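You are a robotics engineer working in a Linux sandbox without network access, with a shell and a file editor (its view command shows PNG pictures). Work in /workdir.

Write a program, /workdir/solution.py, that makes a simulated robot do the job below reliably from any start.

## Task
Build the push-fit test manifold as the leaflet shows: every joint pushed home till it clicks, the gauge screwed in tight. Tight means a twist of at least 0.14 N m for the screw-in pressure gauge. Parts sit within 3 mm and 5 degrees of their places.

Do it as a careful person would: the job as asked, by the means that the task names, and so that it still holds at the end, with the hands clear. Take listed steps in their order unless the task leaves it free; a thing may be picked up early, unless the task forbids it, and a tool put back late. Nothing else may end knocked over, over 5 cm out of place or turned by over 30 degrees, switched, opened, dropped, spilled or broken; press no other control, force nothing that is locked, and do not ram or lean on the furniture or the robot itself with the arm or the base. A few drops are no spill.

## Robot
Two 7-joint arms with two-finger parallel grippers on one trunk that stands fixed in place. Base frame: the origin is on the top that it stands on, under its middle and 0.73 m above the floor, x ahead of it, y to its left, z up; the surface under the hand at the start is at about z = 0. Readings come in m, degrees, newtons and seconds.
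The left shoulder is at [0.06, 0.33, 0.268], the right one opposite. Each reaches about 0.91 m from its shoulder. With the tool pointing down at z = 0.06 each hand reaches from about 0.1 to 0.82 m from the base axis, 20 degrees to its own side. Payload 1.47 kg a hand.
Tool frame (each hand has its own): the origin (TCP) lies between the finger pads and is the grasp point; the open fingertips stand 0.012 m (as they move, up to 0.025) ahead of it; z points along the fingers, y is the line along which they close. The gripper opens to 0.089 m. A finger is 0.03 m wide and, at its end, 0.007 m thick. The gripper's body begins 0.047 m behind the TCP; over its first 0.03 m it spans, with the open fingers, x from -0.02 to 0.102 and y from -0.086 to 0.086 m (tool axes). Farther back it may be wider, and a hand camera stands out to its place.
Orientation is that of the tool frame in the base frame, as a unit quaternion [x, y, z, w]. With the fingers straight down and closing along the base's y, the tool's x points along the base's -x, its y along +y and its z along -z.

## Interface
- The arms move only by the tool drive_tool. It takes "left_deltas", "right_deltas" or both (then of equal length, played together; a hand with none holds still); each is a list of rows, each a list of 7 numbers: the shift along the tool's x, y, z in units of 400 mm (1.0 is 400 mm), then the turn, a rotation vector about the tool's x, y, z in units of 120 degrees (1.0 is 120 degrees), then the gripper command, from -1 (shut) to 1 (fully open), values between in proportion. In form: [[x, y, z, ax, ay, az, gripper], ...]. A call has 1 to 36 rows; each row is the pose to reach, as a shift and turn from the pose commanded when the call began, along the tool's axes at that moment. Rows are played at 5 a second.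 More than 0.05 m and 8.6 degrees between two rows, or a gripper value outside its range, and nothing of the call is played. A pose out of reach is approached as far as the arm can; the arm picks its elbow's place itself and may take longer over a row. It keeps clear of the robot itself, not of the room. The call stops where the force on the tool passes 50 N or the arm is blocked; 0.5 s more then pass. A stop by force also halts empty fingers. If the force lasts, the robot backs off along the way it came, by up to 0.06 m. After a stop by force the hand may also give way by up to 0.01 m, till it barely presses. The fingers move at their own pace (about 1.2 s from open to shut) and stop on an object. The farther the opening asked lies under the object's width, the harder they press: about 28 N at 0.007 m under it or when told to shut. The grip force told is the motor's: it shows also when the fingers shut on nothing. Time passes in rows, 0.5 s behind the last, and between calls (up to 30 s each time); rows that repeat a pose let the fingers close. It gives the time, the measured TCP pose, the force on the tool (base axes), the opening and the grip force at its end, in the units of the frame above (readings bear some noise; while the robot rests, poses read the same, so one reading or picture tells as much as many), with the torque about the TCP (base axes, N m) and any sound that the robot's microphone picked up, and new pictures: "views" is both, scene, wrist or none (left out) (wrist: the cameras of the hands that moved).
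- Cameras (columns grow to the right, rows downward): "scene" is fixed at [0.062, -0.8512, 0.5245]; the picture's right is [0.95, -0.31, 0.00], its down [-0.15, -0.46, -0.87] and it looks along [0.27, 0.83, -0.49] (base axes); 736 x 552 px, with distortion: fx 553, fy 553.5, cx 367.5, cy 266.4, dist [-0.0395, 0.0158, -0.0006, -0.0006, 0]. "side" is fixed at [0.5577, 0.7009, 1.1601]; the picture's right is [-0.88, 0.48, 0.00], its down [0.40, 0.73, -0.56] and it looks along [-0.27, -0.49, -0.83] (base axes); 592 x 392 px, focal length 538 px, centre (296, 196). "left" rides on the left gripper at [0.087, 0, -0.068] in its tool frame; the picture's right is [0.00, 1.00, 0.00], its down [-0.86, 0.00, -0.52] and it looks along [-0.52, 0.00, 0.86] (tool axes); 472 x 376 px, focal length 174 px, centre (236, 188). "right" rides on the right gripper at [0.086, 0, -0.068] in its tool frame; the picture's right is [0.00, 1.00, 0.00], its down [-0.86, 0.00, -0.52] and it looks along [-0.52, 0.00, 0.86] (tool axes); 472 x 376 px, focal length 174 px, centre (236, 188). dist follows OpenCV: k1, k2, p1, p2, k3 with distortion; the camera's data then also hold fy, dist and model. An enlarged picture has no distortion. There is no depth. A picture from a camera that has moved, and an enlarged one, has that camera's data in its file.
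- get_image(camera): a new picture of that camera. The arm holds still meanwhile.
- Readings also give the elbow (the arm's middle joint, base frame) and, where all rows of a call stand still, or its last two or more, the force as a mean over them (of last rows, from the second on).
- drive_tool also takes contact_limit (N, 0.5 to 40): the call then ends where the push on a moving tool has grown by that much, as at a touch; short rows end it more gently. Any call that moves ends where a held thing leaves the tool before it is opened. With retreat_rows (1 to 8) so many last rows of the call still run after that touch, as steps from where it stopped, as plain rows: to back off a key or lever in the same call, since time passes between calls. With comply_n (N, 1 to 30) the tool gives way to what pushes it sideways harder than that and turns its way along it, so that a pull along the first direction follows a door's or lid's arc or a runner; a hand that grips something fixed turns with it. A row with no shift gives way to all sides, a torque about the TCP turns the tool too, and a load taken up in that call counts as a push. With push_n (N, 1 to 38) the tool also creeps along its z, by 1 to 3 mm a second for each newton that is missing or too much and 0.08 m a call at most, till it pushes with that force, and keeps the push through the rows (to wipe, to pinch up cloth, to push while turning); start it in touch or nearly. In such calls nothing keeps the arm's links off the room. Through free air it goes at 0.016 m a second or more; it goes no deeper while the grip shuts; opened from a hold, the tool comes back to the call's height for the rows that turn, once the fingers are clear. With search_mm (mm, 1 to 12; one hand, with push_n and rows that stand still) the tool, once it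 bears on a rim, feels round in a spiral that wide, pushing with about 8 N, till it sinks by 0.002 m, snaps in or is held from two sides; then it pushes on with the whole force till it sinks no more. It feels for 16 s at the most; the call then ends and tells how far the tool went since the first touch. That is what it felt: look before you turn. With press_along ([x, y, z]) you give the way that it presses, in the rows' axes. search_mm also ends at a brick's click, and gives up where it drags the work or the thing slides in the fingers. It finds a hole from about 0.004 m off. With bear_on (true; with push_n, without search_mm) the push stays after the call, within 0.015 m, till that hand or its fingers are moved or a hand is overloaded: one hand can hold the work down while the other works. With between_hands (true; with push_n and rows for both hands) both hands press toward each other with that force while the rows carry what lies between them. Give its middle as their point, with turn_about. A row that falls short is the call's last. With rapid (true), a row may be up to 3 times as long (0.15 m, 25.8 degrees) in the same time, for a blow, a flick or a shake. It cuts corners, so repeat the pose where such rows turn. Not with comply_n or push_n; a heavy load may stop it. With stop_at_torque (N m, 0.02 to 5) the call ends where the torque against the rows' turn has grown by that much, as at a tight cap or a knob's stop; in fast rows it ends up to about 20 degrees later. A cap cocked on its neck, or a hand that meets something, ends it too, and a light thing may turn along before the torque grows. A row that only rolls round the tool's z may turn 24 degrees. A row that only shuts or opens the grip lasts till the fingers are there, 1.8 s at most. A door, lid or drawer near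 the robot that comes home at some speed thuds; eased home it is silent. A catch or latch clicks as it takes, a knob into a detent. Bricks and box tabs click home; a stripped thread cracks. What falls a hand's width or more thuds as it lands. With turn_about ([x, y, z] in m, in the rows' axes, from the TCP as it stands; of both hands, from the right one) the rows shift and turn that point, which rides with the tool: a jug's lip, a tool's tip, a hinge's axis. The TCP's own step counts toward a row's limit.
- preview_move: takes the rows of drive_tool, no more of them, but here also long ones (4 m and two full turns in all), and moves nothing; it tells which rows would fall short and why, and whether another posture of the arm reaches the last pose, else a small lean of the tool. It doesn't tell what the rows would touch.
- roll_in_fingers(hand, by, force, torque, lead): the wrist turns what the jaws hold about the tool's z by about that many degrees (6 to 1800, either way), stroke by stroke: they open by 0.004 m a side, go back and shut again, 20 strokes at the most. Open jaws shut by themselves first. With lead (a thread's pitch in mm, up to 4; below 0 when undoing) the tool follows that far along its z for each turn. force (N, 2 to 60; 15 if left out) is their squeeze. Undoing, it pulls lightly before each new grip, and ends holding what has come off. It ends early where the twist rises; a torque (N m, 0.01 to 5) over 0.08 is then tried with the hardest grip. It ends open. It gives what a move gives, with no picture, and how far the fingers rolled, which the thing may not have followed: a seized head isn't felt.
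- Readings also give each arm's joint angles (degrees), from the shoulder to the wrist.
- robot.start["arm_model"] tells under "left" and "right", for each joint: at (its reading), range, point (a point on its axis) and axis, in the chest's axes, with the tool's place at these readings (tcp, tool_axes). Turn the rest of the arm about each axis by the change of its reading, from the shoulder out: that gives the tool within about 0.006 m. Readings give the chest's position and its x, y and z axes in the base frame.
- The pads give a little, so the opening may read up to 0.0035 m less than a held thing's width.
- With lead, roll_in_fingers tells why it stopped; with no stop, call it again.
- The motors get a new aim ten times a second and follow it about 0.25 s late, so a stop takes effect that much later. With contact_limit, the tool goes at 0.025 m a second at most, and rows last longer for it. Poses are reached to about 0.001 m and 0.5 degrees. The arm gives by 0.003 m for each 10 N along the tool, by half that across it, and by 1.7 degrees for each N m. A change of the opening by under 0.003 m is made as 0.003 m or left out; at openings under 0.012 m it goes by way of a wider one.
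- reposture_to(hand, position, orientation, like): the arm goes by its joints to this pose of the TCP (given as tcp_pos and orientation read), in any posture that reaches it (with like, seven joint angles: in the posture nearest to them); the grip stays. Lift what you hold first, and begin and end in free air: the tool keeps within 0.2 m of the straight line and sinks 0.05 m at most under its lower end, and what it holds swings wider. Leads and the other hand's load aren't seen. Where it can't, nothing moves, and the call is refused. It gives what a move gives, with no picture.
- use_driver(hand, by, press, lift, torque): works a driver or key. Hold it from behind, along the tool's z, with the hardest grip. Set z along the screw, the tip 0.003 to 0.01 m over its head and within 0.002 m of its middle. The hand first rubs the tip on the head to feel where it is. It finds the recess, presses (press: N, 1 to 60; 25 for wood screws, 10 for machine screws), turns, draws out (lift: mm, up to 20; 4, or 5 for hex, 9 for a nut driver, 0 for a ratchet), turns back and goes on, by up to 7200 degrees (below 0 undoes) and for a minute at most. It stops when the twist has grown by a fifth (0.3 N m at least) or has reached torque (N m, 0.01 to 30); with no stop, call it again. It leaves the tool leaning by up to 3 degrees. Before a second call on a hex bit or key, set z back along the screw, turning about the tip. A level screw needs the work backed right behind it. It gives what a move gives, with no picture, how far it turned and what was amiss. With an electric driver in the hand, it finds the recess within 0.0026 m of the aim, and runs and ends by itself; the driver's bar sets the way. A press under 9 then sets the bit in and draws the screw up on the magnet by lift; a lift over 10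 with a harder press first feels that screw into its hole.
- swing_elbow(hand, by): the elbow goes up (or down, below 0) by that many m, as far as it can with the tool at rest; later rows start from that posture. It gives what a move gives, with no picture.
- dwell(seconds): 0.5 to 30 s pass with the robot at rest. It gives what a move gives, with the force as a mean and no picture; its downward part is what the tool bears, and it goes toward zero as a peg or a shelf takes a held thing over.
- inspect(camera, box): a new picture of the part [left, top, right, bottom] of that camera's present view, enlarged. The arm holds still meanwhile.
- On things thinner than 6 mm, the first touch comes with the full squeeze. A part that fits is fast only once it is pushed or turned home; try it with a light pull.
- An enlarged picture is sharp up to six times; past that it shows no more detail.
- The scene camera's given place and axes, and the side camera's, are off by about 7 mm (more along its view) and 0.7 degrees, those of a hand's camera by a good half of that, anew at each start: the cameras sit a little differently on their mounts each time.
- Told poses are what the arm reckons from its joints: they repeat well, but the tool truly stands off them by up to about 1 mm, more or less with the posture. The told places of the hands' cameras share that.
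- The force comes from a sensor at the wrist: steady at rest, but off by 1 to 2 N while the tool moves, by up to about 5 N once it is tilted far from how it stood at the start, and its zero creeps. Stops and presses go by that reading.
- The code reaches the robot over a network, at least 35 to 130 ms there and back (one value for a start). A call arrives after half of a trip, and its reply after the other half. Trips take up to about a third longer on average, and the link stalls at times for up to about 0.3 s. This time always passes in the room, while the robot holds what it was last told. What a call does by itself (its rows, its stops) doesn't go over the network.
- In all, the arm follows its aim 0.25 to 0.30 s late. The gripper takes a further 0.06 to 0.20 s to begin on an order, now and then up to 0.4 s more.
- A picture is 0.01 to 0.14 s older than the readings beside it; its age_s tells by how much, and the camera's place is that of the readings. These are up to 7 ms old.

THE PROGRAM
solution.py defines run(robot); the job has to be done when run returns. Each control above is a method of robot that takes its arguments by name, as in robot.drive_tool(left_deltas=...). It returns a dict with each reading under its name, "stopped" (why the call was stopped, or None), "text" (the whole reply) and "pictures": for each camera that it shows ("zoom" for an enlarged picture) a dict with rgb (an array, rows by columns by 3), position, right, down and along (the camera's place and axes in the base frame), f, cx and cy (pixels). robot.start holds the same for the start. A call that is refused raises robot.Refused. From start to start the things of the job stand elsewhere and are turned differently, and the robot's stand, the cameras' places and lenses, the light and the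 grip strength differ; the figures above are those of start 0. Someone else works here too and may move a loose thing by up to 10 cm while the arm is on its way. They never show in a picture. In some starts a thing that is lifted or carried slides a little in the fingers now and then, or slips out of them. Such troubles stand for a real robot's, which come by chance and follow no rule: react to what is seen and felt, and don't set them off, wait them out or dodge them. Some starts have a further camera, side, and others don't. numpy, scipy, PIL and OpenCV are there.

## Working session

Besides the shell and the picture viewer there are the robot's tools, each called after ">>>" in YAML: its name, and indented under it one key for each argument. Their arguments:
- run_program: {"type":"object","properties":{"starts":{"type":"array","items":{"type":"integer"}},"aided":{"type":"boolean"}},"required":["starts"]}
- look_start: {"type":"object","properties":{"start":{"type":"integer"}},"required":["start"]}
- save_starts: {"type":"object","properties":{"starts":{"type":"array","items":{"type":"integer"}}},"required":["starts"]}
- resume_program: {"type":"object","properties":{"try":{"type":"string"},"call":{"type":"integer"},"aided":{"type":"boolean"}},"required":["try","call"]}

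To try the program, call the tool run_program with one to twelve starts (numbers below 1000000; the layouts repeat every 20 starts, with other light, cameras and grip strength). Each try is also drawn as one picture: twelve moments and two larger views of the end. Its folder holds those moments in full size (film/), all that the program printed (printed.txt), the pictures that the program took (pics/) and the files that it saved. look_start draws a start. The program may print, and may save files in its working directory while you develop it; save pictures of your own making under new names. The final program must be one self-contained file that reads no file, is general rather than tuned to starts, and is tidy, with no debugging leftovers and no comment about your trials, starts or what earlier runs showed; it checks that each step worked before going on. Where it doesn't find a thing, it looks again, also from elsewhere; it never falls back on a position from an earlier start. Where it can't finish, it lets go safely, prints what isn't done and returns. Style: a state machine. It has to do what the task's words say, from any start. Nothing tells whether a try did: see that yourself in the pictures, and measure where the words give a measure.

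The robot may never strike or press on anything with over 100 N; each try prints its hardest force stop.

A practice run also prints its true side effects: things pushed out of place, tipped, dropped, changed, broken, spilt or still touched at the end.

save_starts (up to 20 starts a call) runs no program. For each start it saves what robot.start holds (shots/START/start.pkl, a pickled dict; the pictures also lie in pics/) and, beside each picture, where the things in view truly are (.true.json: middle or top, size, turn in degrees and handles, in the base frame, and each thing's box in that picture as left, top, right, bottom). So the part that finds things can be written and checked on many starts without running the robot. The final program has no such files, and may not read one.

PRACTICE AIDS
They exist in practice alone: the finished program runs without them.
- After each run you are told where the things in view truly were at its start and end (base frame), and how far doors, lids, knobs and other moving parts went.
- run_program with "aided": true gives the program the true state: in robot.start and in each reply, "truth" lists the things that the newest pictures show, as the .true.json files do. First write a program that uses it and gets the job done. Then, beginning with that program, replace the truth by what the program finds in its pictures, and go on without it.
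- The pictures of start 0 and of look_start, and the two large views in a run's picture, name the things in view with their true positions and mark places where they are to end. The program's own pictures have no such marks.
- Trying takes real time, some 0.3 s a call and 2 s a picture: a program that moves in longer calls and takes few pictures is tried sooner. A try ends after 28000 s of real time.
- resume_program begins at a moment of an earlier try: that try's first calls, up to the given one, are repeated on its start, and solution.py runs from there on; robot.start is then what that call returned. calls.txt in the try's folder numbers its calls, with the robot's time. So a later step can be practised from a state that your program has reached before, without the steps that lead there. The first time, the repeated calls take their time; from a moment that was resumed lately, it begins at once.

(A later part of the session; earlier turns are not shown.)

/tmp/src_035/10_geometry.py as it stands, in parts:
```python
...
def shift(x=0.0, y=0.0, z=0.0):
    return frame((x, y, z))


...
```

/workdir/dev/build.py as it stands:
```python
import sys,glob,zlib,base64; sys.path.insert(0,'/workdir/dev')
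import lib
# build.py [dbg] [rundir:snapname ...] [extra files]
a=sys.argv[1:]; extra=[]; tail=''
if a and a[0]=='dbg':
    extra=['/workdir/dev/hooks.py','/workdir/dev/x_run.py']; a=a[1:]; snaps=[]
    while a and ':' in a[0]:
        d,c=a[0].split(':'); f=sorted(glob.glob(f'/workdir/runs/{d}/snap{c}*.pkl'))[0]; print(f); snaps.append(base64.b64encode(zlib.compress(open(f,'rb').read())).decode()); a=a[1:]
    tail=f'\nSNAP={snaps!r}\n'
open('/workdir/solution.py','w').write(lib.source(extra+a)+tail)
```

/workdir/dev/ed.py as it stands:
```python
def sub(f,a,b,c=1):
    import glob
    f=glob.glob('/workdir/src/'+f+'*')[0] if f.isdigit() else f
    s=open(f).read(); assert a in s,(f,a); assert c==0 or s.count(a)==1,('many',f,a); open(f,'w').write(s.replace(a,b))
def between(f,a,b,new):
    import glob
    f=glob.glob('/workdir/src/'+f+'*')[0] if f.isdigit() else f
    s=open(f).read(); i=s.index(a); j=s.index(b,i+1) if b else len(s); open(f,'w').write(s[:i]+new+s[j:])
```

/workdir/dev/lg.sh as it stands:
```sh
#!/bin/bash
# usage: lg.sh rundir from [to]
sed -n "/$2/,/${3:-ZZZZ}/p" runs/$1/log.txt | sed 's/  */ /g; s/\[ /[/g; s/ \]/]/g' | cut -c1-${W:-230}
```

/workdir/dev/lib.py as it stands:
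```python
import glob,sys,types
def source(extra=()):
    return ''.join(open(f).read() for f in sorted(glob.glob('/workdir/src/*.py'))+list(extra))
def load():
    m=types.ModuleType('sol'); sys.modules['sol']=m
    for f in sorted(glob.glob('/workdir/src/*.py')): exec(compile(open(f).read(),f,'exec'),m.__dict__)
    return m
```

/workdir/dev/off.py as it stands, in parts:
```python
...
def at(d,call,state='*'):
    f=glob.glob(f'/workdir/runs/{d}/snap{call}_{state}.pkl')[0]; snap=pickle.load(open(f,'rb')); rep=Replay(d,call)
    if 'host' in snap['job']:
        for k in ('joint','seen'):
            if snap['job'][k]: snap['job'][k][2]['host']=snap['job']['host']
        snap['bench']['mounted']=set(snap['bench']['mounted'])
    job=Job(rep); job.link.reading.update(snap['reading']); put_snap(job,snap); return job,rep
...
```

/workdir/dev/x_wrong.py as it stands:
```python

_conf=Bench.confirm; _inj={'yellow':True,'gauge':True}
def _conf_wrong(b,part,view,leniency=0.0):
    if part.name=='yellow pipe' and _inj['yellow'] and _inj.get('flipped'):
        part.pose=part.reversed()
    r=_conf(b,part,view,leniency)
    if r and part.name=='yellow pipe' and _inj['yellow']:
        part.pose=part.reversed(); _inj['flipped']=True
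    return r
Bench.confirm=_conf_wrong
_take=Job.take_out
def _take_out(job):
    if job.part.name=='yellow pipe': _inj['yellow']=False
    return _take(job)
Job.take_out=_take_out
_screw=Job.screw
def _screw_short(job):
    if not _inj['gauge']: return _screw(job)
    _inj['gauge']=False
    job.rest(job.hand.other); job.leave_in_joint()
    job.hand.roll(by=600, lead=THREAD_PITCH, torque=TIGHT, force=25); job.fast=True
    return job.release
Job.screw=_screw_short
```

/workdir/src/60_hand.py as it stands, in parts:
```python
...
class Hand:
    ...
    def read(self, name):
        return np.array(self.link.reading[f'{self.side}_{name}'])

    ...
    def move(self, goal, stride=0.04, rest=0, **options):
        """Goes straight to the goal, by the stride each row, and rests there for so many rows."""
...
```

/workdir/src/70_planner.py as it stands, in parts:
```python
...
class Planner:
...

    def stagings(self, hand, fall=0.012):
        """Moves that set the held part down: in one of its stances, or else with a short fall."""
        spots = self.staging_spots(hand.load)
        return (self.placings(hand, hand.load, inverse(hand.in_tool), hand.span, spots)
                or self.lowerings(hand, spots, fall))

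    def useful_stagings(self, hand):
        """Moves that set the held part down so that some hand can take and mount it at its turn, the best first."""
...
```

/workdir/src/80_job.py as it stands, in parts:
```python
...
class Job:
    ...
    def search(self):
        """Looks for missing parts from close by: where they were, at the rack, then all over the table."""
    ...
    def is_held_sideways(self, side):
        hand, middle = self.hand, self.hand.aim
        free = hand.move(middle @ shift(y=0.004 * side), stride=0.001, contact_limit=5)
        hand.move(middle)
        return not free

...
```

```bash
cd /workdir; grep "^==\|^!!" runs/036_start216/log.txt | sed -n '/yellow/,$p' | cut -c1-90 | head -70
```

```text
== search yellow pipe call 420
== approach yellow pipe call 420
== grip yellow pipe call 430 pitch -120 [-23.   0.   3.] cost 2.96 left
== set_down yellow pipe call 438
== approach yellow pipe call 448
== grip yellow pipe call 451 pitch -75 [-22.   0.  48.] cost 0.98 left
== carry yellow pipe call 459
== align yellow pipe call 465
== seat yellow pipe call 470
== push yellow pipe call 472
!! setback the yellow pipe has missed its joint
== recover yellow pipe call 482
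== set_down yellow pipe call 486
== approach yellow pipe call 499
== grip yellow pipe call 502 pitch -75 [-22.   0.  48.] cost 0.61 left
== carry yellow pipe call 510
== align yellow pipe call 516
== seat yellow pipe call 521
== push yellow pipe call 523
!! setback the yellow pipe has missed its joint
== recover yellow pipe call 533
== carry yellow pipe call 537
== align yellow pipe call 544
== seat yellow pipe call 549
== push yellow pipe call 551
== release yellow pipe call 564
== check yellow pipe call 566
== press yellow pipe call 571
!! setback the yellow pipe did not click
== recover yellow pipe call 592
== check yellow pipe call 593
== press yellow pipe call 596
!! setback the yellow pipe did not click
== recover yellow pipe call 617
== check yellow pipe call 617
== take_out yellow pipe call 620
== set_down yellow pipe call 631
!! setback no way to get a hand there
== recover yellow pipe call 631
== set_down yellow pipe call 632
!! setback no way to get a hand there
== recover yellow pipe call 632
== carry yellow pipe call 633
!! setback no way to get a hand there
== recover yellow pipe call 633
== carry yellow pipe call 634
!! setback no way to get a hand there
== recover yellow pipe call 634
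== set_down yellow pipe call 635
!! setback no way to get a hand there
== recover yellow pipe call 635
== carry yellow pipe call 636
!! setback no way to get a hand there
== give_up yellow pipe call 636
== finish yellow pipe call 647
```

```bash
cd /workdir; cat > /tmp/p.py <<'EOF'
import glob,re,collections
out=collections.defaultdict(list)
for f in sorted(glob.glob('runs/03[2-5]*/log.txt')):
    L=open(f).read().split('\n')
    for i,l in enumerate(L):
        if l.startswith('== push'):
            name=' '.join(l.split()[2:4]); m=re.search(r'F \[([^\]]*)\]',L[i+1]); 
            e=re.search(r'end-mouth \[([^\]]*)\]',L[i+2])
            if not m or not e: continue
            fz=float(m.group(1).split()[2]); snap='snap' in L[i+1]; st='stopped' in L[i+1]
            n=0; click=snap
            for k in L[i+1:]:
                if k.startswith('=='): break
                click|='snap' in k
            out[name].append('%s%s%.0f@%.0f%s'%('S' if snap else '', 'x' if st else '',fz,float(e.group(1).split()[2]),'' if click else '!'))
for k,v in out.items(): print(k,' '.join(v))
EOF
python /tmp/p.py
```

```text
red pipe 4@-18 3@-18 4@-18 4@-19 2@-18 4@-18 5@-18 4@-18 4@-18 4@-18 4@-18 3@-18 5@-18 5@-18 5@-18 4@-18 5@-18 5@-18 5@-18 3@-18 4@-19 4@-18 5@-18 4@-18
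blue pipe 4@-18 5@-18 4@-18 4@-18 3@-18 7@-18 5@-18 5@-18 4@-18 3@-18 4@-18 2@-19 5@-18 6@-17 6@-18 4@-18 3@-18 5@-18 5@-18 5@-18 3@-18 7@-18 4@-17 6@-18
green pipe 4@-18 5@-17 3@-18 5@-18 3@-18 4@-18 5@-17 4@-18 5@-18 5@-18 7@-18 6@-18 5@-18 4@-18 6@-18 7@-18 6@-18 4@-18 6@-18 6@-18 6@-18 3@-19 6@-18 3@-18
gauge fitting 3@-19 3@-19 2@-19 3@-19 4@-19 3@-19 6@-18 6@-19 3@-19 1@-20 3@-18 5@-19 -3@-20 2@-18 3@-19 1@-20 1@-20 3@-19 4@-19 6@-18 3@-19 4@-19 3@-18 3@-19
relief valve 12@-14 14@-16 14@-15 13@-15 13@-15 13@-15 14@-15 14@-16 12@-15 15@-15 11@-15 13@-15 14@-16 12@-15 15@-15 16@-15 15@-16 15@-16 12@-14 14@-15 13@-14 12@-15 15@-15
shut-off valve 13@-15 12@-15 12@-15 11@-14 14@-15 17@-16 12@-14 15@-15 10@-14 12@-14 12@-14 14@-15 9@-16 10@-14 13@-15 13@-15 12@-15 13@-16 13@-15 14@-16 14@-15 12@-14 16@-15
yellow pipe 3@-19 5@-18 3@-18 4@-19 3@-18 6@-18 14@-18 5@-19 3@-18 4@-19 4@-18 3@-19 6@-18 3@-19 5@-18 8@-19 7@-18 4@-19 5@-19 3@-18 6@-18 7@-18
stop end 11@-14 11@-14 10@-14 9@-15 9@-15 10@-14 11@-15 11@-14 9@-14 10@-15 12@-15 8@-15 8@-14 10@-13 11@-15 10@-15 10@-15 10@-14 12@-15 9@-15 9@-15 10@-14
```

```bash
cd /workdir; cat > /tmp/e.py <<'EOF'
import sys; sys.path.insert(0,'dev')
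from ed import *
sub('80',"""        free = hand.move(middle @ shift(y=0.004 * side), stride=0.001, contact_limit=5)
""","""        free = hand.move(middle @ shift(y=0.008 * side), stride=0.001, contact_limit=3.5)
""")
sub('70',"def stagings(self, hand, fall=0.012):","def stagings(self, hand, fall=0.02):")
EOF
python /tmp/e.py; W=220 dev/lg.sh 036_start216 "== take_out yellow" | grep -v "fit \|in_tool" | head -24; cat dev/off.py | head -60
```

```text
== take_out yellow pipe call 620
621 drive r 1 t 1182.4 [285.1 94. 323.9] F [-0.1 0.7 0.3] T [-0.11 -0.04 0.08] w 0.0347 0.0 
622 repos r 0 t 1183.9 [214.1 93.8 308.8] F [0.3 0.5 0.] T [-0.08 0.04 0.02] w 0.0347 0.2 [70 -6 0 110 0 76 85] 
623 drive r 1 t 1184.7 [214.2 93.8 309.2] F [0.4 0.6 0.4] T [-0.08 0.05 0.01] w 0.0347 0.0 
624 drive r 4 t 1186.1 [214. 93.6 244.9] F [0. 0.6 0.2] T [-0.09 -0.01 0.02] w 0.0347 0.1 
625 drive r 1 t 1186.9 [214. 93.8 236.8] F [0.1 0.8 0.2] T [-0.12 -0.01 0.02] w 0.0347 0.1 
626 drive r 10 {'contact_limit': 6} t 1189.5 [214.1 94.3 209.4] F [0.3 0.8 0.2] T [-0.12 0.04 0.02] w 0.0347 0.1 
627 drive r 1 t 1191.0 [214.2 94.4 209.5] F [0.1 1.1 0.] T [-0.13 0. 0.02] w 0.0144 27.7 
628 drive r 5 {'contact_limit': 12} t 1192.6 [214.1 94.4 217.4] F [0.2 0.5 0.] T [-0.07 0.01 0.01] w 0.0144 27.5 
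629 drive r 4 t 1194.0 [213.8 93.9 244.] F [0.2 0.6 0.] T [-0.09 0.01 0.01] w 0.0144 27.7 
630 drive r 4 t 1195.4 [214.1 93.7 308.7] F [0.1 0.6 -0.1] T [-0.09 0.01 0.02] w 0.0144 27.6 
== set_down yellow pipe call 631
!! setback no way to get a hand there
== recover yellow pipe call 631
== set_down yellow pipe call 632
!! setback no way to get a hand there
== recover yellow pipe call 632
== carry yellow pipe call 633
!! setback no way to get a hand there
== recover yellow pipe call 633
== carry yellow pipe call 634
!! setback no way to get a hand there
== recover yellow pipe call 634
== set_down yellow pipe call 635
import sys,pickle,glob,re,time; sys.path.insert(0,'/workdir/dev')
import lib,viz
S=lib.load(); S.pickle=pickle; S.SNAP=None; exec(compile(open('/workdir/dev/x_run.py').read(),'x_run','exec'),S.__dict__)
globals().update({k:v for k,v in S.__dict__.items() if k[:2]!='__'})
np.set_printoptions(precision=4,suppress=True,linewidth=200)
_E={}
def entries(d):
    if d not in _E:
        _E.clear(); f=open(f'/workdir/runs/{d}/log.pkl','rb'); out=[]
        while True:
            try: out.append(pickle.load(f))
            except (EOFError,pickle.UnpicklingError): break
        _E[d]=out
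    return _E[d]
class Done(BaseException): pass
def side_of(kw): return kw.get('hand') or kw.get('camera') or ('left' if 'left_deltas' in kw else 'right')
class Replay:
    class Refused(Exception): pass
    def __init__(s,d,k): s.E=entries(d); s.start=dict(s.E[0][2]); s.k=k
    def __getattr__(s,name):
        def call(**kw):
            for j in range(s.k+1,min(len(s.E),s.k+4)):
                n,k,r=s.E[j]
                if n==name and side_of(k)==side_of(kw):
                    s.k=j
                    if isinstance(r,str): raise s.Refused(r)
                    return r
            raise Done()
        return call
def snaps(d,state='*'):
    return sorted((int(re.search(r'snap(\d+)_',f)[1]),f) for f in glob.glob(f'/workdir/runs/{d}/snap*_{state}.pkl'))
_job={}
def at(d,call,state='*'):
    f=glob.glob(f'/workdir/runs/{d}/snap{call}_{state}.pkl')[0]; snap=pickle.load(open(f,'rb')); rep=Replay(d,call)
    if 'host' in snap['job']:
        for k in ('joint','seen'):
            if snap['job'][k]: snap['job'][k][2]['host']=snap['job']['host']
        snap['bench']['mounted']=set(snap['bench']['mounted'])
    job=Job(rep); job.link.reading.update(snap['reading']); put_snap(job,snap); return job,rep
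def goto(job,rep,k):
    """readings as after logged call k"""
    rep.k=k
    for j in range(k,0,-1):
        if not isinstance(rep.E[j][2],str) and 'left_tcp_pos' in rep.E[j][2]: job.link.reading.update(rep.E[j][2]); break
    for h in job.hands: h.aim=h.pose; h.update()
def show(ims,n=3): viz.save('/workdir/view/a.png',ims,n)
def ov(view,bodies,others=(),text=None,scale=1): return viz.overlay(S,view,bodies,others,scale,text)
```

```bash
cd /workdir/dev; cat > /tmp/t.py <<'EOF'
import sys; sys.path.insert(0,'/workdir/dev')
from off import *
job,rep=at('036_start216',631,'set_down')
h=job.hand; print(h.in_tool, h.span)
for fall in (0.012,0.02,0.03,0.05):
    m=job.planner.stagings(h,fall); print(fall,len(m), m and np.round((m[0].goal@h.in_tool@shift(z=.03))[:3,2:],4).T)
t=time.time(); m=job.planner.useful_stagings(h); print(len(m),time.time()-t, [round(x.cost,2) for x in m[:5]])
EOF
python /tmp/t.py
```

```text
[[ 0.9656  0.26    0.0021  0.0004]
 [-0.26    0.9656  0.     -0.0006]
 [-0.002  -0.0005  1.     -0.0111]
 [ 0.      0.      0.      1.    ]] 0.015
0.012 0 []
0.02 69 [[-0.     -0.8103 -0.5861]
 [ 0.4406 -0.4756  0.0229]]
0.03 69 [[-0.     -0.8103 -0.5861]
 [ 0.4406 -0.4756  0.0229]]
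0.05 69 [[-0.     -0.8103 -0.5861]
 [ 0.4406 -0.4756  0.0229]]
69 2.152221202850342 [np.float64(1.81), np.float64(1.83), np.float64(1.87), np.float64(1.91), np.float64(1.93)]
```

```bash
cd /workdir; sed -i "s/'gauge':True/'gauge':False/" dev/x_wrong.py; python dev/build.py dbg dev/x_wrong.py
```

```text
(no output)
```

>>> run_program:
  starts: [220,221,224,225]
  aided: true

```text
start 220: the program ran to its end; ended at 1104 s after 639 calls; force stops 0; side effects: none; picture: runs/037_start220/film.png
truly, at the start (base frame, m): red-taped copper pipe middle [0.345, 0.385, 0.07], turned -90.0 degrees; blue-taped copper pipe middle [0.345, 0.325, 0.043], turned -90.0 degrees; green-taped copper pipe middle [0.265, 0.385, 0.055], turned -90.0 degrees; push-fit gauge fitting middle [0.376, -0.017, 0.013], turned -160.0 degrees; screw-in pressure gauge middle [0.425, -0.101, 0.022], turned -178.0 degrees; push-fit relief valve middle [0.221, -0.437, 0.012], turned -83.0 degrees; push-fit shut-off valve middle [0.388, -0.221, 0.016], turned 93.0 degrees; yellow-taped copper pipe middle [0.384, 0.142, 0.008], turned -45.0 degrees; push-fit stop end middle [0.091, -0.231, 0.016], turned -59.0 degrees; leaflet middle [0.551, 0.174, 0.133], turned -84.0 degrees
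truly, at the end (base frame, m): red-taped copper pipe middle [0.265, 0.05, 0.117], turned -90.0 degrees; blue-taped copper pipe middle [0.265, 0.145, 0.09], turned -60.0 degrees; green-taped copper pipe middle [0.265, -0.045, 0.102], turned -29.0 degrees; push-fit gauge fitting middle [0.265, 0.05, 0.183], turned 44.0 degrees; screw-in pressure gauge middle [0.265, 0.05, 0.214], turned 6.0 degrees; push-fit relief valve middle [0.265, -0.045, 0.166], turned -35.0 degrees; push-fit shut-off valve middle [0.26, 0.145, 0.144], turned -90.0 degrees; yellow-taped copper pipe middle [0.266, 0.145, 0.191], turned -75.0 degrees; push-fit stop end middle [0.266, 0.145, 0.216], turned -124.0 degrees
grip: the gauge has moved
approach: the gauge is no longer where it was
press: the yellow pipe did not click
press: the yellow pipe did not click
The manifold is built.
clock 1103.6 cpu 166

start 221: the program ran to its end; ended at 1011 s after 585 calls; force stops 0; side effects: none; picture: runs/037_start221/film.png
truly, at the start (base frame, m): red-taped copper pipe middle [0.395, 0.335, 0.07], turned -90.0 degrees; blue-taped copper pipe middle [0.395, 0.275, 0.043], turned -90.0 degrees; green-taped copper pipe middle [0.315, 0.335, 0.055], turned -90.0 degrees; push-fit gauge fitting middle [0.387, -0.06, 0.013], turned 164.0 degrees; screw-in pressure gauge middle [0.375, 0.019, 0.022], turned -140.0 degrees; push-fit relief valve middle [0.222, -0.113, 0.012], turned -163.0 degrees; push-fit shut-off valve middle [0.239, -0.395, 0.011], turned -160.0 degrees; yellow-taped copper pipe middle [0.428, 0.401, 0.008], turned 100.0 degrees; push-fit stop end middle [0.439, -0.144, 0.016], turned -35.0 degrees; leaflet middle [0.624, 0.0, 0.133], turned -90.0 degrees
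truly, at the end (base frame, m): red-taped copper pipe middle [0.315, 0.0, 0.117], turned 171.0 degrees; blue-taped copper pipe middle [0.315, 0.095, 0.09], turned -48.0 degrees; green-taped copper pipe middle [0.315, -0.095, 0.102], turned -47.0 degrees; push-fit gauge fitting middle [0.315, 0.0, 0.183], turned 44.0 degrees; screw-in pressure gauge middle [0.315, 0.0, 0.214], turned -142.0 degrees; push-fit relief valve middle [0.315, -0.095, 0.166], turned 37.0 degrees; push-fit shut-off valve middle [0.31, 0.095, 0.144], turned -89.0 degrees; yellow-taped copper pipe middle [0.316, 0.094, 0.191], turned -120.0 degrees; push-fit stop end middle [0.316, 0.094, 0.216], turned 13.0 degrees
grip: the gauge fitting has moved
approach: the gauge fitting is no longer where it was
press: the yellow pipe did not click
press: the yellow pipe did not click
The manifold is built.
clock 1011.1 cpu 172

start 224: the program ran to its end; ended at 1093 s after 628 calls; force stops 0; side effects: none; picture: runs/037_start224/film.png
truly, at the start (base frame, m): red-taped copper pipe middle [0.295, 0.335, 0.07], turned -90.0 degrees; blue-taped copper pipe middle [0.295, 0.275, 0.043], turned -90.0 degrees; green-taped copper pipe middle [0.215, 0.335, 0.055], turned -90.0 degrees; push-fit gauge fitting middle [0.2, -0.415, 0.018], turned 69.0 degrees; screw-in pressure gauge middle [0.38, -0.278, 0.022], turned -77.0 degrees; push-fit relief valve middle [0.4, -0.385, 0.012], turned -72.0 degrees; push-fit shut-off valve middle [0.3, 0.111, 0.011], turned 35.0 degrees; yellow-taped copper pipe middle [0.445, 0.281, 0.008], turned -149.0 degrees; push-fit stop end middle [0.124, -0.07, 0.016], turned 111.0 degrees; leaflet middle [0.518, 0.003, 0.133], turned -90.0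 degrees
truly, at the end (base frame, m): red-taped copper pipe middle [0.215, 0.0, 0.117], turned -27.0 degrees; blue-taped copper pipe middle [0.215, 0.095, 0.09], turned -79.0 degrees; green-taped copper pipe middle [0.215, -0.095, 0.102], turned -17.0 degrees; push-fit gauge fitting middle [0.215, 0.0, 0.183], turned 4.0 degrees; screw-in pressure gauge middle [0.215, 0.0, 0.214], turned -132.0 degrees; push-fit relief valve middle [0.215, -0.095, 0.167], turned -67.0 degrees; push-fit shut-off valve middle [0.21, 0.095, 0.144], turned -89.0 degrees; yellow-taped copper pipe middle [0.216, 0.096, 0.191], turned 1.0 degrees; push-fit stop end middle [0.216, 0.096, 0.216], turned 167.0 degrees
press: the yellow pipe did not click
press: the yellow pipe did not click
grip: the yellow pipe has moved
approach: the yellow pipe is no longer where it was
The manifold is built.
clock 1093.2 cpu 163

start 225: the program ran to its end; ended at 896 s after 558 calls; force stops 0; side effects: none; picture: runs/037_start225/film.png
truly, at the start (base frame, m): red-taped copper pipe middle [0.395, 0.335, 0.07], turned -90.0 degrees; blue-taped copper pipe middle [0.395, 0.275, 0.043], turned -90.0 degrees; green-taped copper pipe middle [0.315, 0.335, 0.055], turned -90.0 degrees; push-fit gauge fitting middle [0.228, -0.463, 0.013], turned -123.0 degrees; screw-in pressure gauge middle [0.516, -0.377, 0.022], turned -139.0 degrees; push-fit relief valve middle [0.476, -0.07, 0.012], turned -16.0 degrees; push-fit shut-off valve middle [0.197, -0.111, 0.011], turned -143.0 degrees; yellow-taped copper pipe middle [0.24, 0.135, 0.008], turned -144.0 degrees; push-fit stop end middle [0.404, 0.034, 0.016], turned -173.0 degrees; leaflet middle [0.628, -0.031, 0.133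], turned -90.0 degrees
truly, at the end (base frame, m): red-taped copper pipe middle [0.315, 0.0, 0.117], turned -132.0 degrees; blue-taped copper pipe middle [0.315, 0.095, 0.09], turned -40.0 degrees; green-taped copper pipe middle [0.315, -0.095, 0.102], turned -42.0 degrees; push-fit gauge fitting middle [0.315, 0.0, 0.183], turned -30.0 degrees; screw-in pressure gauge middle [0.315, 0.0, 0.214], turned -26.0 degrees; push-fit relief valve middle [0.315, -0.095, 0.166], turned -24.0 degrees; push-fit shut-off valve middle [0.31, 0.095, 0.144], turned -91.0 degrees; yellow-taped copper pipe middle [0.315, 0.094, 0.191], turned 34.0 degrees; push-fit stop end middle [0.315, 0.094, 0.216], turned 141.0 degrees
press: the yellow pipe did not click
press: the yellow pipe did not click
The manifold is built.
clock 896.0 cpu 129
```

```bash
cd /workdir; python dev/build.py dbg; cp -r src /tmp/src_038
```

```text
(no output)
```

>>> run_program:
  starts: [226,228,230,231,234,235,237,238]

```text
start 226: the program ran to its end; ended at 902 s after 484 calls; force stops 0; side effects: none; picture: runs/038_start226/film.png
truly, at the start (base frame, m): red-taped copper pipe middle [0.295, 0.335, 0.07], turned -90.0 degrees; blue-taped copper pipe middle [0.295, 0.275, 0.043], turned -90.0 degrees; green-taped copper pipe middle [0.215, 0.335, 0.055], turned -90.0 degrees; push-fit gauge fitting middle [0.29, -0.522, 0.013], turned -167.0 degrees; screw-in pressure gauge middle [0.344, -0.23, 0.022], turned 67.0 degrees; push-fit relief valve middle [0.277, -0.183, 0.013], turned 96.0 degrees; push-fit shut-off valve middle [0.292, 0.029, 0.011], turned -150.0 degrees; yellow-taped copper pipe middle [0.147, 0.009, 0.008], turned -3.0 degrees; push-fit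 stop end middle [0.06, -0.207, 0.016], turned -133.0 degrees; leaflet middle [0.523, 0.047, 0.133], turned -88.0 degrees
truly, at the end (base frame, m): red-taped copper pipe middle [0.215, 0.0, 0.117], turned -34.0 degrees; blue-taped copper pipe middle [0.215, 0.095, 0.09], turned 106.0 degrees; green-taped copper pipe middle [0.215, -0.095, 0.102], turned -8.0 degrees; push-fit gauge fitting middle [0.215, 0.0, 0.183], turned 32.0 degrees; screw-in pressure gauge middle [0.215, 0.0, 0.214], turned 119.0 degrees; push-fit relief valve middle [0.215, -0.095, 0.166], turned -19.0 degrees; push-fit shut-off valve middle [0.21, 0.095, 0.144], turned -90.0 degrees; yellow-taped copper pipe middle [0.216, 0.096, 0.191], turned -30.0 degrees; push-fit stop end middle [0.216, 0.096, 0.216], turned 164.0 degrees
grip: the yellow pipe has moved
grip: the yellow pipe has moved
grip: the lift was stopped
The manifold is built.
clock 901.9 cpu 157

start 228: the program ran to its end; ended at 878 s after 463 calls; force stops 0; side effects: none; picture: runs/038_start228/film.png
truly, at the start (base frame, m): red-taped copper pipe middle [0.345, 0.385, 0.07], turned -90.0 degrees; blue-taped copper pipe middle [0.345, 0.325, 0.043], turned -90.0 degrees; green-taped copper pipe middle [0.265, 0.385, 0.055], turned -90.0 degrees; push-fit gauge fitting middle [0.156, -0.04, 0.013], turned 113.0 degrees; screw-in pressure gauge middle [0.3, -0.264, 0.027], turned -30.0 degrees; push-fit relief valve middle [0.185, -0.248, 0.012], turned -18.0 degrees; push-fit shut-off valve middle [0.171, 0.049, 0.011], turned 140.0 degrees; yellow-taped copper pipe middle [0.384, 0.149, 0.008], turned -177.0 degrees; push-fit stop end middle [0.438, -0.185, 0.016], turned -174.0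 degrees; leaflet middle [0.573, 0.047, 0.133], turned -88.0 degrees
truly, at the end (base frame, m): red-taped copper pipe middle [0.265, 0.05, 0.117], turned -43.0 degrees; blue-taped copper pipe middle [0.265, 0.145, 0.09], turned -49.0 degrees; green-taped copper pipe middle [0.265, -0.045, 0.102], turned -36.0 degrees; push-fit gauge fitting middle [0.265, 0.05, 0.183], turned -45.0 degrees; screw-in pressure gauge middle [0.265, 0.05, 0.214], turned 50.0 degrees; push-fit relief valve middle [0.265, -0.045, 0.166], turned 67.0 degrees; push-fit shut-off valve middle [0.26, 0.145, 0.144], turned -89.0 degrees; yellow-taped copper pipe middle [0.266, 0.144, 0.191], turned 61.0 degrees; push-fit stop end middle [0.266, 0.144, 0.216], turned -85.0 degrees
The manifold is built.
clock 878.3 cpu 182

start 230: the program ran to its end; ended at 979 s after 518 calls; force stops 0; side effects: none; picture: runs/038_start230/film.png
truly, at the start (base frame, m): red-taped copper pipe middle [0.395, 0.435, 0.07], turned -90.0 degrees; blue-taped copper pipe middle [0.395, 0.375, 0.043], turned -90.0 degrees; green-taped copper pipe middle [0.315, 0.435, 0.055], turned -90.0 degrees; push-fit gauge fitting middle [0.486, -0.173, 0.013], turned 118.0 degrees; screw-in pressure gauge middle [0.216, -0.097, 0.022], turned 29.0 degrees; push-fit relief valve middle [0.569, -0.244, 0.012], turned -109.0 degrees; push-fit shut-off valve middle [0.363, -0.359, 0.014], turned -30.0 degrees; yellow-taped copper pipe middle [0.214, 0.415, 0.008], turned 153.0 degrees; push-fit stop end middle [0.342, -0.229, 0.021], turned -101.0 degrees; leaflet middle [0.565, 0.209, 0.133], turned -79.0 degrees
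truly, at the end (base frame, m): red-taped copper pipe middle [0.315, 0.1, 0.117], turned 151.0 degrees; blue-taped copper pipe middle [0.315, 0.195, 0.09], turned -165.0 degrees; green-taped copper pipe middle [0.315, 0.005, 0.102], turned -90.0 degrees; push-fit gauge fitting middle [0.315, 0.1, 0.183], turned -13.0 degrees; screw-in pressure gauge middle [0.315, 0.1, 0.214], turned 55.0 degrees; push-fit relief valve middle [0.315, 0.005, 0.166], turned -53.0 degrees; push-fit shut-off valve middle [0.31, 0.195, 0.144], turned -89.0 degrees; yellow-taped copper pipe middle [0.316, 0.195, 0.191], turned 75.0 degrees; push-fit stop end middle [0.316, 0.195, 0.216], turned -98.0 degrees
approach: no way to take the shut-off valve
approach: no way to take the shut-off valve
grip: the lift was stopped
The manifold is built.
clock 979.0 cpu 217

start 231: the program ran to its end; ended at 998 s after 531 calls; force stops 0; side effects: none; picture: runs/038_start231/film.png
truly, at the start (base frame, m): red-taped copper pipe middle [0.295, 0.335, 0.07], turned -90.0 degrees; blue-taped copper pipe middle [0.295, 0.275, 0.043], turned -90.0 degrees; green-taped copper pipe middle [0.215, 0.335, 0.055], turned -90.0 degrees; push-fit gauge fitting middle [0.266, -0.334, 0.018], turned 36.0 degrees; screw-in pressure gauge middle [0.293, -0.145, 0.022], turned 46.0 degrees; push-fit relief valve middle [0.035, -0.164, 0.012], turned -167.0 degrees; push-fit shut-off valve middle [0.331, 0.154, 0.011], turned 73.0 degrees; yellow-taped copper pipe middle [0.3, 0.418, 0.008], turned 141.0 degrees; push-fit stop end middle [0.134, -0.067, 0.016], turned 14.0 degrees; leaflet middle [0.465, 0.074, 0.133], turned -91.0 degrees
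truly, at the end (base frame, m): red-taped copper pipe middle [0.215, 0.0, 0.117], turned -23.0 degrees; blue-taped copper pipe middle [0.215, 0.095, 0.09], turned -33.0 degrees; green-taped copper pipe middle [0.215, -0.095, 0.102], turned 5.0 degrees; push-fit gauge fitting middle [0.215, 0.0, 0.183], turned 30.0 degrees; screw-in pressure gauge middle [0.215, 0.0, 0.214], turned 84.0 degrees; push-fit relief valve middle [0.215, -0.095, 0.166], turned -53.0 degrees; push-fit shut-off valve middle [0.21, 0.095, 0.144], turned -90.0 degrees; yellow-taped copper pipe middle [0.215, 0.096, 0.191], turned 2.0 degrees; push-fit stop end middle [0.215, 0.096, 0.216], turned -85.0 degrees
seat: the gauge does not go in
grip: the fingers met something on their way down to the stop end
The manifold is built.
clock 997.5 cpu 183

start 234: the program ran to its end; ended at 836 s after 462 calls; force stops 0; side effects: none; picture: runs/038_start234/film.png
truly, at the start (base frame, m): red-taped copper pipe middle [0.345, 0.335, 0.07], turned -90.0 degrees; blue-taped copper pipe middle [0.345, 0.275, 0.043], turned -90.0 degrees; green-taped copper pipe middle [0.265, 0.335, 0.055], turned -90.0 degrees; push-fit gauge fitting middle [0.403, -0.191, 0.013], turned 74.0 degrees; screw-in pressure gauge middle [0.254, -0.412, 0.027], turned -128.0 degrees; push-fit relief valve middle [0.321, -0.514, 0.012], turned 57.0 degrees; push-fit shut-off valve middle [0.357, -0.131, 0.011], turned -107.0 degrees; yellow-taped copper pipe middle [0.185, 0.353, 0.008], turned -98.0 degrees; push-fit stop end middle [0.324, 0.061, 0.016], turned -121.0 degrees; leaflet middle [0.556, -0.05, 0.133], turned -85.0 degrees
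truly, at the end (base frame, m): red-taped copper pipe middle [0.265, 0.0, 0.117], turned -33.0 degrees; blue-taped copper pipe middle [0.265, 0.095, 0.09], turned -32.0 degrees; green-taped copper pipe middle [0.265, -0.095, 0.102], turned -32.0 degrees; push-fit gauge fitting middle [0.265, 0.0, 0.183], turned -104.0 degrees; screw-in pressure gauge middle [0.265, 0.0, 0.214], turned -20.0 degrees; push-fit relief valve middle [0.265, -0.095, 0.166], turned -23.0 degrees; push-fit shut-off valve middle [0.26, 0.095, 0.144], turned -89.0 degrees; yellow-taped copper pipe middle [0.266, 0.095, 0.191], turned 3.0 degrees; push-fit stop end middle [0.266, 0.095, 0.216], turned -116.0 degrees
The manifold is built.
clock 835.6 cpu 160

start 235: the program ran to its end; ended at 1000 s after 532 calls; force stops 0; side effects: none; picture: runs/038_start235/film.png
truly, at the start (base frame, m): red-taped copper pipe middle [0.395, 0.435, 0.07], turned -90.0 degrees; blue-taped copper pipe middle [0.395, 0.375, 0.043], turned -90.0 degrees; green-taped copper pipe middle [0.315, 0.435, 0.055], turned -90.0 degrees; push-fit gauge fitting middle [0.18, -0.236, 0.013], turned 171.0 degrees; screw-in pressure gauge middle [0.501, -0.239, 0.022], turned 14.0 degrees; push-fit relief valve middle [0.296, -0.24, 0.018], turned -92.0 degrees; push-fit shut-off valve middle [0.488, -0.313, 0.011], turned 123.0 degrees; yellow-taped copper pipe middle [0.428, 0.193, 0.008], turned -58.0 degrees; push-fit stop end middle [0.177, -0.298, 0.016], turned -110.0 degrees; leaflet middle [0.604, 0.022, 0.133], turned -92.0 degrees
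truly, at the end (base frame, m): red-taped copper pipe middle [0.315, 0.1, 0.117], turned 150.0 degrees; blue-taped copper pipe middle [0.315, 0.195, 0.09], turned -178.0 degrees; green-taped copper pipe middle [0.315, 0.005, 0.102], turned -92.0 degrees; push-fit gauge fitting middle [0.315, 0.1, 0.183], turned 6.0 degrees; screw-in pressure gauge middle [0.315, 0.1, 0.214], turned 102.0 degrees; push-fit relief valve middle [0.315, 0.005, 0.166], turned -179.0 degrees; push-fit shut-off valve middle [0.31, 0.195, 0.144], turned -90.0 degrees; yellow-taped copper pipe middle [0.315, 0.195, 0.191], turned 87.0 degrees; push-fit stop end middle [0.315, 0.195, 0.216], turned 6.0 degrees
grip: the lift was stopped
grip: the fingers closed to 0 mm on the stop end
approach: the stop end is no longer where it was
The manifold is built.
clock 999.5 cpu 223

start 237: the program ran to its end; ended at 734 s after 414 calls; force stops 0; side effects: none; picture: runs/038_start237/film.png
truly, at the start (base frame, m): red-taped copper pipe middle [0.395, 0.435, 0.07], turned -90.0 degrees; blue-taped copper pipe middle [0.395, 0.375, 0.043], turned -90.0 degrees; green-taped copper pipe middle [0.315, 0.435, 0.055], turned -90.0 degrees; push-fit gauge fitting middle [0.374, -0.365, 0.013], turned -18.0 degrees; screw-in pressure gauge middle [0.207, -0.138, 0.022], turned 42.0 degrees; push-fit relief valve middle [0.295, -0.206, 0.016], turned 90.0 degrees; push-fit shut-off valve middle [0.284, -0.341, 0.015], turned -103.0 degrees; yellow-taped copper pipe middle [0.424, 0.521, 0.008], turned -105.0 degrees; push-fit stop end middle [0.397, 0.066, 0.016], turned -145.0 degrees; leaflet middle [0.578, 0.2, 0.133], turned -83.0 degrees
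truly, at the end (base frame, m): red-taped copper pipe middle [0.315, 0.1, 0.117], turned 150.0 degrees; blue-taped copper pipe middle [0.315, 0.195, 0.09], turned -149.0 degrees; green-taped copper pipe middle [0.315, 0.005, 0.102], turned -90.0 degrees; push-fit gauge fitting middle [0.315, 0.1, 0.183], turned -31.0 degrees; screw-in pressure gauge middle [0.315, 0.1, 0.214], turned 51.0 degrees; push-fit relief valve middle [0.315, 0.005, 0.166], turned -174.0 degrees; push-fit shut-off valve middle [0.31, 0.195, 0.144], turned -91.0 degrees; yellow-taped copper pipe middle [0.315, 0.195, 0.191], turned 74.0 degrees; push-fit stop end middle [0.315, 0.195, 0.216], turned -111.0 degrees
grip: the stop end has moved
approach: the stop end is no longer where it was
The manifold is built.
clock 733.8 cpu 130

start 238: the program ran to its end; ended at 861 s after 457 calls; force stops 0; side effects: none; picture: runs/038_start238/film.png
truly, at the start (base frame, m): red-taped copper pipe middle [0.295, 0.235, 0.07], turned -90.0 degrees; blue-taped copper pipe middle [0.295, 0.175, 0.043], turned -90.0 degrees; green-taped copper pipe middle [0.215, 0.235, 0.055], turned -90.0 degrees; push-fit gauge fitting middle [0.369, -0.27, 0.013], turned -91.0 degrees; screw-in pressure gauge middle [0.082, -0.089, 0.022], turned 165.0 degrees; push-fit relief valve middle [0.062, -0.479, 0.012], turned -153.0 degrees; push-fit shut-off valve middle [0.361, -0.096, 0.011], turned -51.0 degrees; yellow-taped copper pipe middle [0.348, 0.054, 0.008], turned -144.0 degrees; push-fit stop end middle [0.289, -0.403, 0.021], turned 37.0 degrees; leaflet middle [0.524, -0.1, 0.133], turned -90.0 degrees
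truly, at the end (base frame, m): red-taped copper pipe middle [0.215, -0.1, 0.117], turned -90.0 degrees; blue-taped copper pipe middle [0.215, -0.005, 0.09], turned -47.0 degrees; green-taped copper pipe middle [0.215, -0.195, 0.102], turned -44.0 degrees; push-fit gauge fitting middle [0.215, -0.1, 0.183], turned 29.0 degrees; screw-in pressure gauge middle [0.215, -0.1, 0.214], turned 131.0 degrees; push-fit relief valve middle [0.215, -0.195, 0.166], turned -122.0 degrees; push-fit shut-off valve middle [0.21, -0.005, 0.144], turned -90.0 degrees; yellow-taped copper pipe middle [0.216, -0.006, 0.191], turned -1.0 degrees; push-fit stop end middle [0.216, -0.006, 0.216], turned -13.0 degrees
grip: the lift was stopped
grip: the lift was stopped
The manifold is built.
clock 861.0 cpu 177
```

```bash
cd /workdir; grep -l "leant\|hardest press" runs/038*/log.txt; sed 's/  */ /g; s/\[ /[/g; s/ \]/]/g' runs/038_start230/log.txt | grep -n "shut-off\|^!!\|^==" | sed -n '/approach shut-off/,/== carry shut-off/p' | cut -c1-170 | head -70
```

```text
27:== approach shut-off valve call 37
31: fit 1 shut-off valve support 0.75 moved [1. 3.6 0.8] [-0.7 0.6 -0.5] at [367.9 -320.3 22.1] lean 95.8
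33: fit 2 shut-off valve support 0.73 moved [4.3 3. 7.1] [5.7 -0.2 -5.6] at [367.6 -321.4 20.5] lean 95.6
35: fit 3 shut-off valve support 0.68 moved [0.1 0.4 2.] [-0.8 -3.3 -0.3] at [348.1 -391. 14.8] lean 84.2
37:!! setback no way to take the shut-off valve
38:== recover shut-off valve call 41
40:== search shut-off valve call 42
48: pin_down shut-off valve [360. -358. 13.] True [359.4 -357.9 16.] [-0.27 -0.96 -0.08]
49:== approach shut-off valve call 52
50:!! setback no way to take the shut-off valve
51:== recover shut-off valve call 52
54:== search shut-off valve call 54
62: pin_down shut-off valve [358. -359. 13.] True [357.8 -357.6 16.1] [-0.27 -0.96 -0.09]
63:== approach shut-off valve call 64
66: fit 4 shut-off valve support 0.74 moved [0.9 1.7 2.3] [0.7 -0.1 -0.1] at [367.9 -320.2 21.7] lean 95.8
68: fit 5 shut-off valve support 0.67 moved [0.3 0.8 2.1] [-0.6 -2.6 -0.2] at [348.2 -390.5 14.9] lean 84.0
72: fit 6 shut-off valve support 0.73 moved [0. 0.5 0.9] [-0.3 -0.3 -0.1] at [367.9 -319.7 21.2] lean 95.6
74: fit 7 shut-off valve support 0.66 moved [0.2 0.3 1.1] [-0.7 -2.7 -0.2] at [348. -390.7 13.9] lean 84.4
76:== grip shut-off valve call 70 pitch -120 [-17. 0. 34.] cost 2.86 left
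78: fit 8 shut-off valve support 0.72 moved [-0.2 -0.6 0.3] [-0.3 -0.8 -0.1] at [367.7 -320.3 20.4] lean 95.5
79: fit 8 shut-off valve support 0.73 moved [-0.2 -0.6 0.3] [-0.3 -0.8 -0.1] at [367.7 -320.3 20.4] lean 95.5
87: fit 9 shut-off valve support 0.72 moved [-1. 0.3 0.] [5.6 18.6 2.] at [372. -293.5 114.1] lean 95.9
88:== set_down shut-off valve call 78
94: fit 10 shut-off valve support 0.73 moved [-0.4 -0.6 -0.5] [4.7 -1.1 -0.2] at [422. 528.4 104.9] lean 88.7
101: fit 11 shut-off valve support 0.72 moved [-0.2 0.9 1.1] [-1. -1.4 1.2] at [391.2 541.1 14.2] lean 90.4
103: fit 12 shut-off valve support 0.60 moved [-1. 0.4 -0.1] [-0.9 0.3 0.1] at [325.1 577.3 13.] lean 89.5
105:== next_step shut-off valve call 90
106:== search yellow pipe call 90
107:== approach yellow pipe call 90
125:== grip yellow pipe call 97 pitch 60 [23. 0. 9.] cost 4.12 left
137:== set_down yellow pipe call 105
154:== next_step yellow pipe call 115
155:== search red pipe call 115
156:== approach red pipe call 115
165:== grip red pipe call 121 pitch 0 [-0. 0. 100.] cost 0.68 left
177:== carry red pipe call 129
185:== align red pipe call 135
200:== seat red pipe call 140
205:== push red pipe call 142
218:== release red pipe call 148
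221:== check red pipe call 150
222:== next_step red pipe call 150
223:== search blue pipe call 150
224:== approach blue pipe call 150
233:== grip blue pipe call 157 pitch -15 [-6. 0. 55.] cost 0.98 left
245:== carry blue pipe call 165
255:== align blue pipe call 173
270:== seat blue pipe call 178
275:== push blue pipe call 180
286:== release blue pipe call 185
289:== check blue pipe call 187
290:== next_step blue pipe call 187
291:== search green pipe call 187
292:== approach green pipe call 187
301:== grip green pipe call 194 pitch -15 [-6. 0. 68.] cost 1.16 left
313:== carry green pipe call 202
321:== align green pipe call 208
336:== seat green pipe call 213
341:== push green pipe call 215
352:== release green pipe call 220
355:== check green pipe call 222
356:== next_step green pipe call 222
357:== search gauge fitting call 222
358:== approach gauge fitting call 222
370:== grip gauge fitting call 228 pitch -45 [-17. 0. 17.] cost 0.64 right
382:== carry gauge fitting call 236
391:== align gauge fitting call 243
406:== seat gauge fitting call 248
411:== push gauge fitting call 250
428:== release gauge fitting call 258
```

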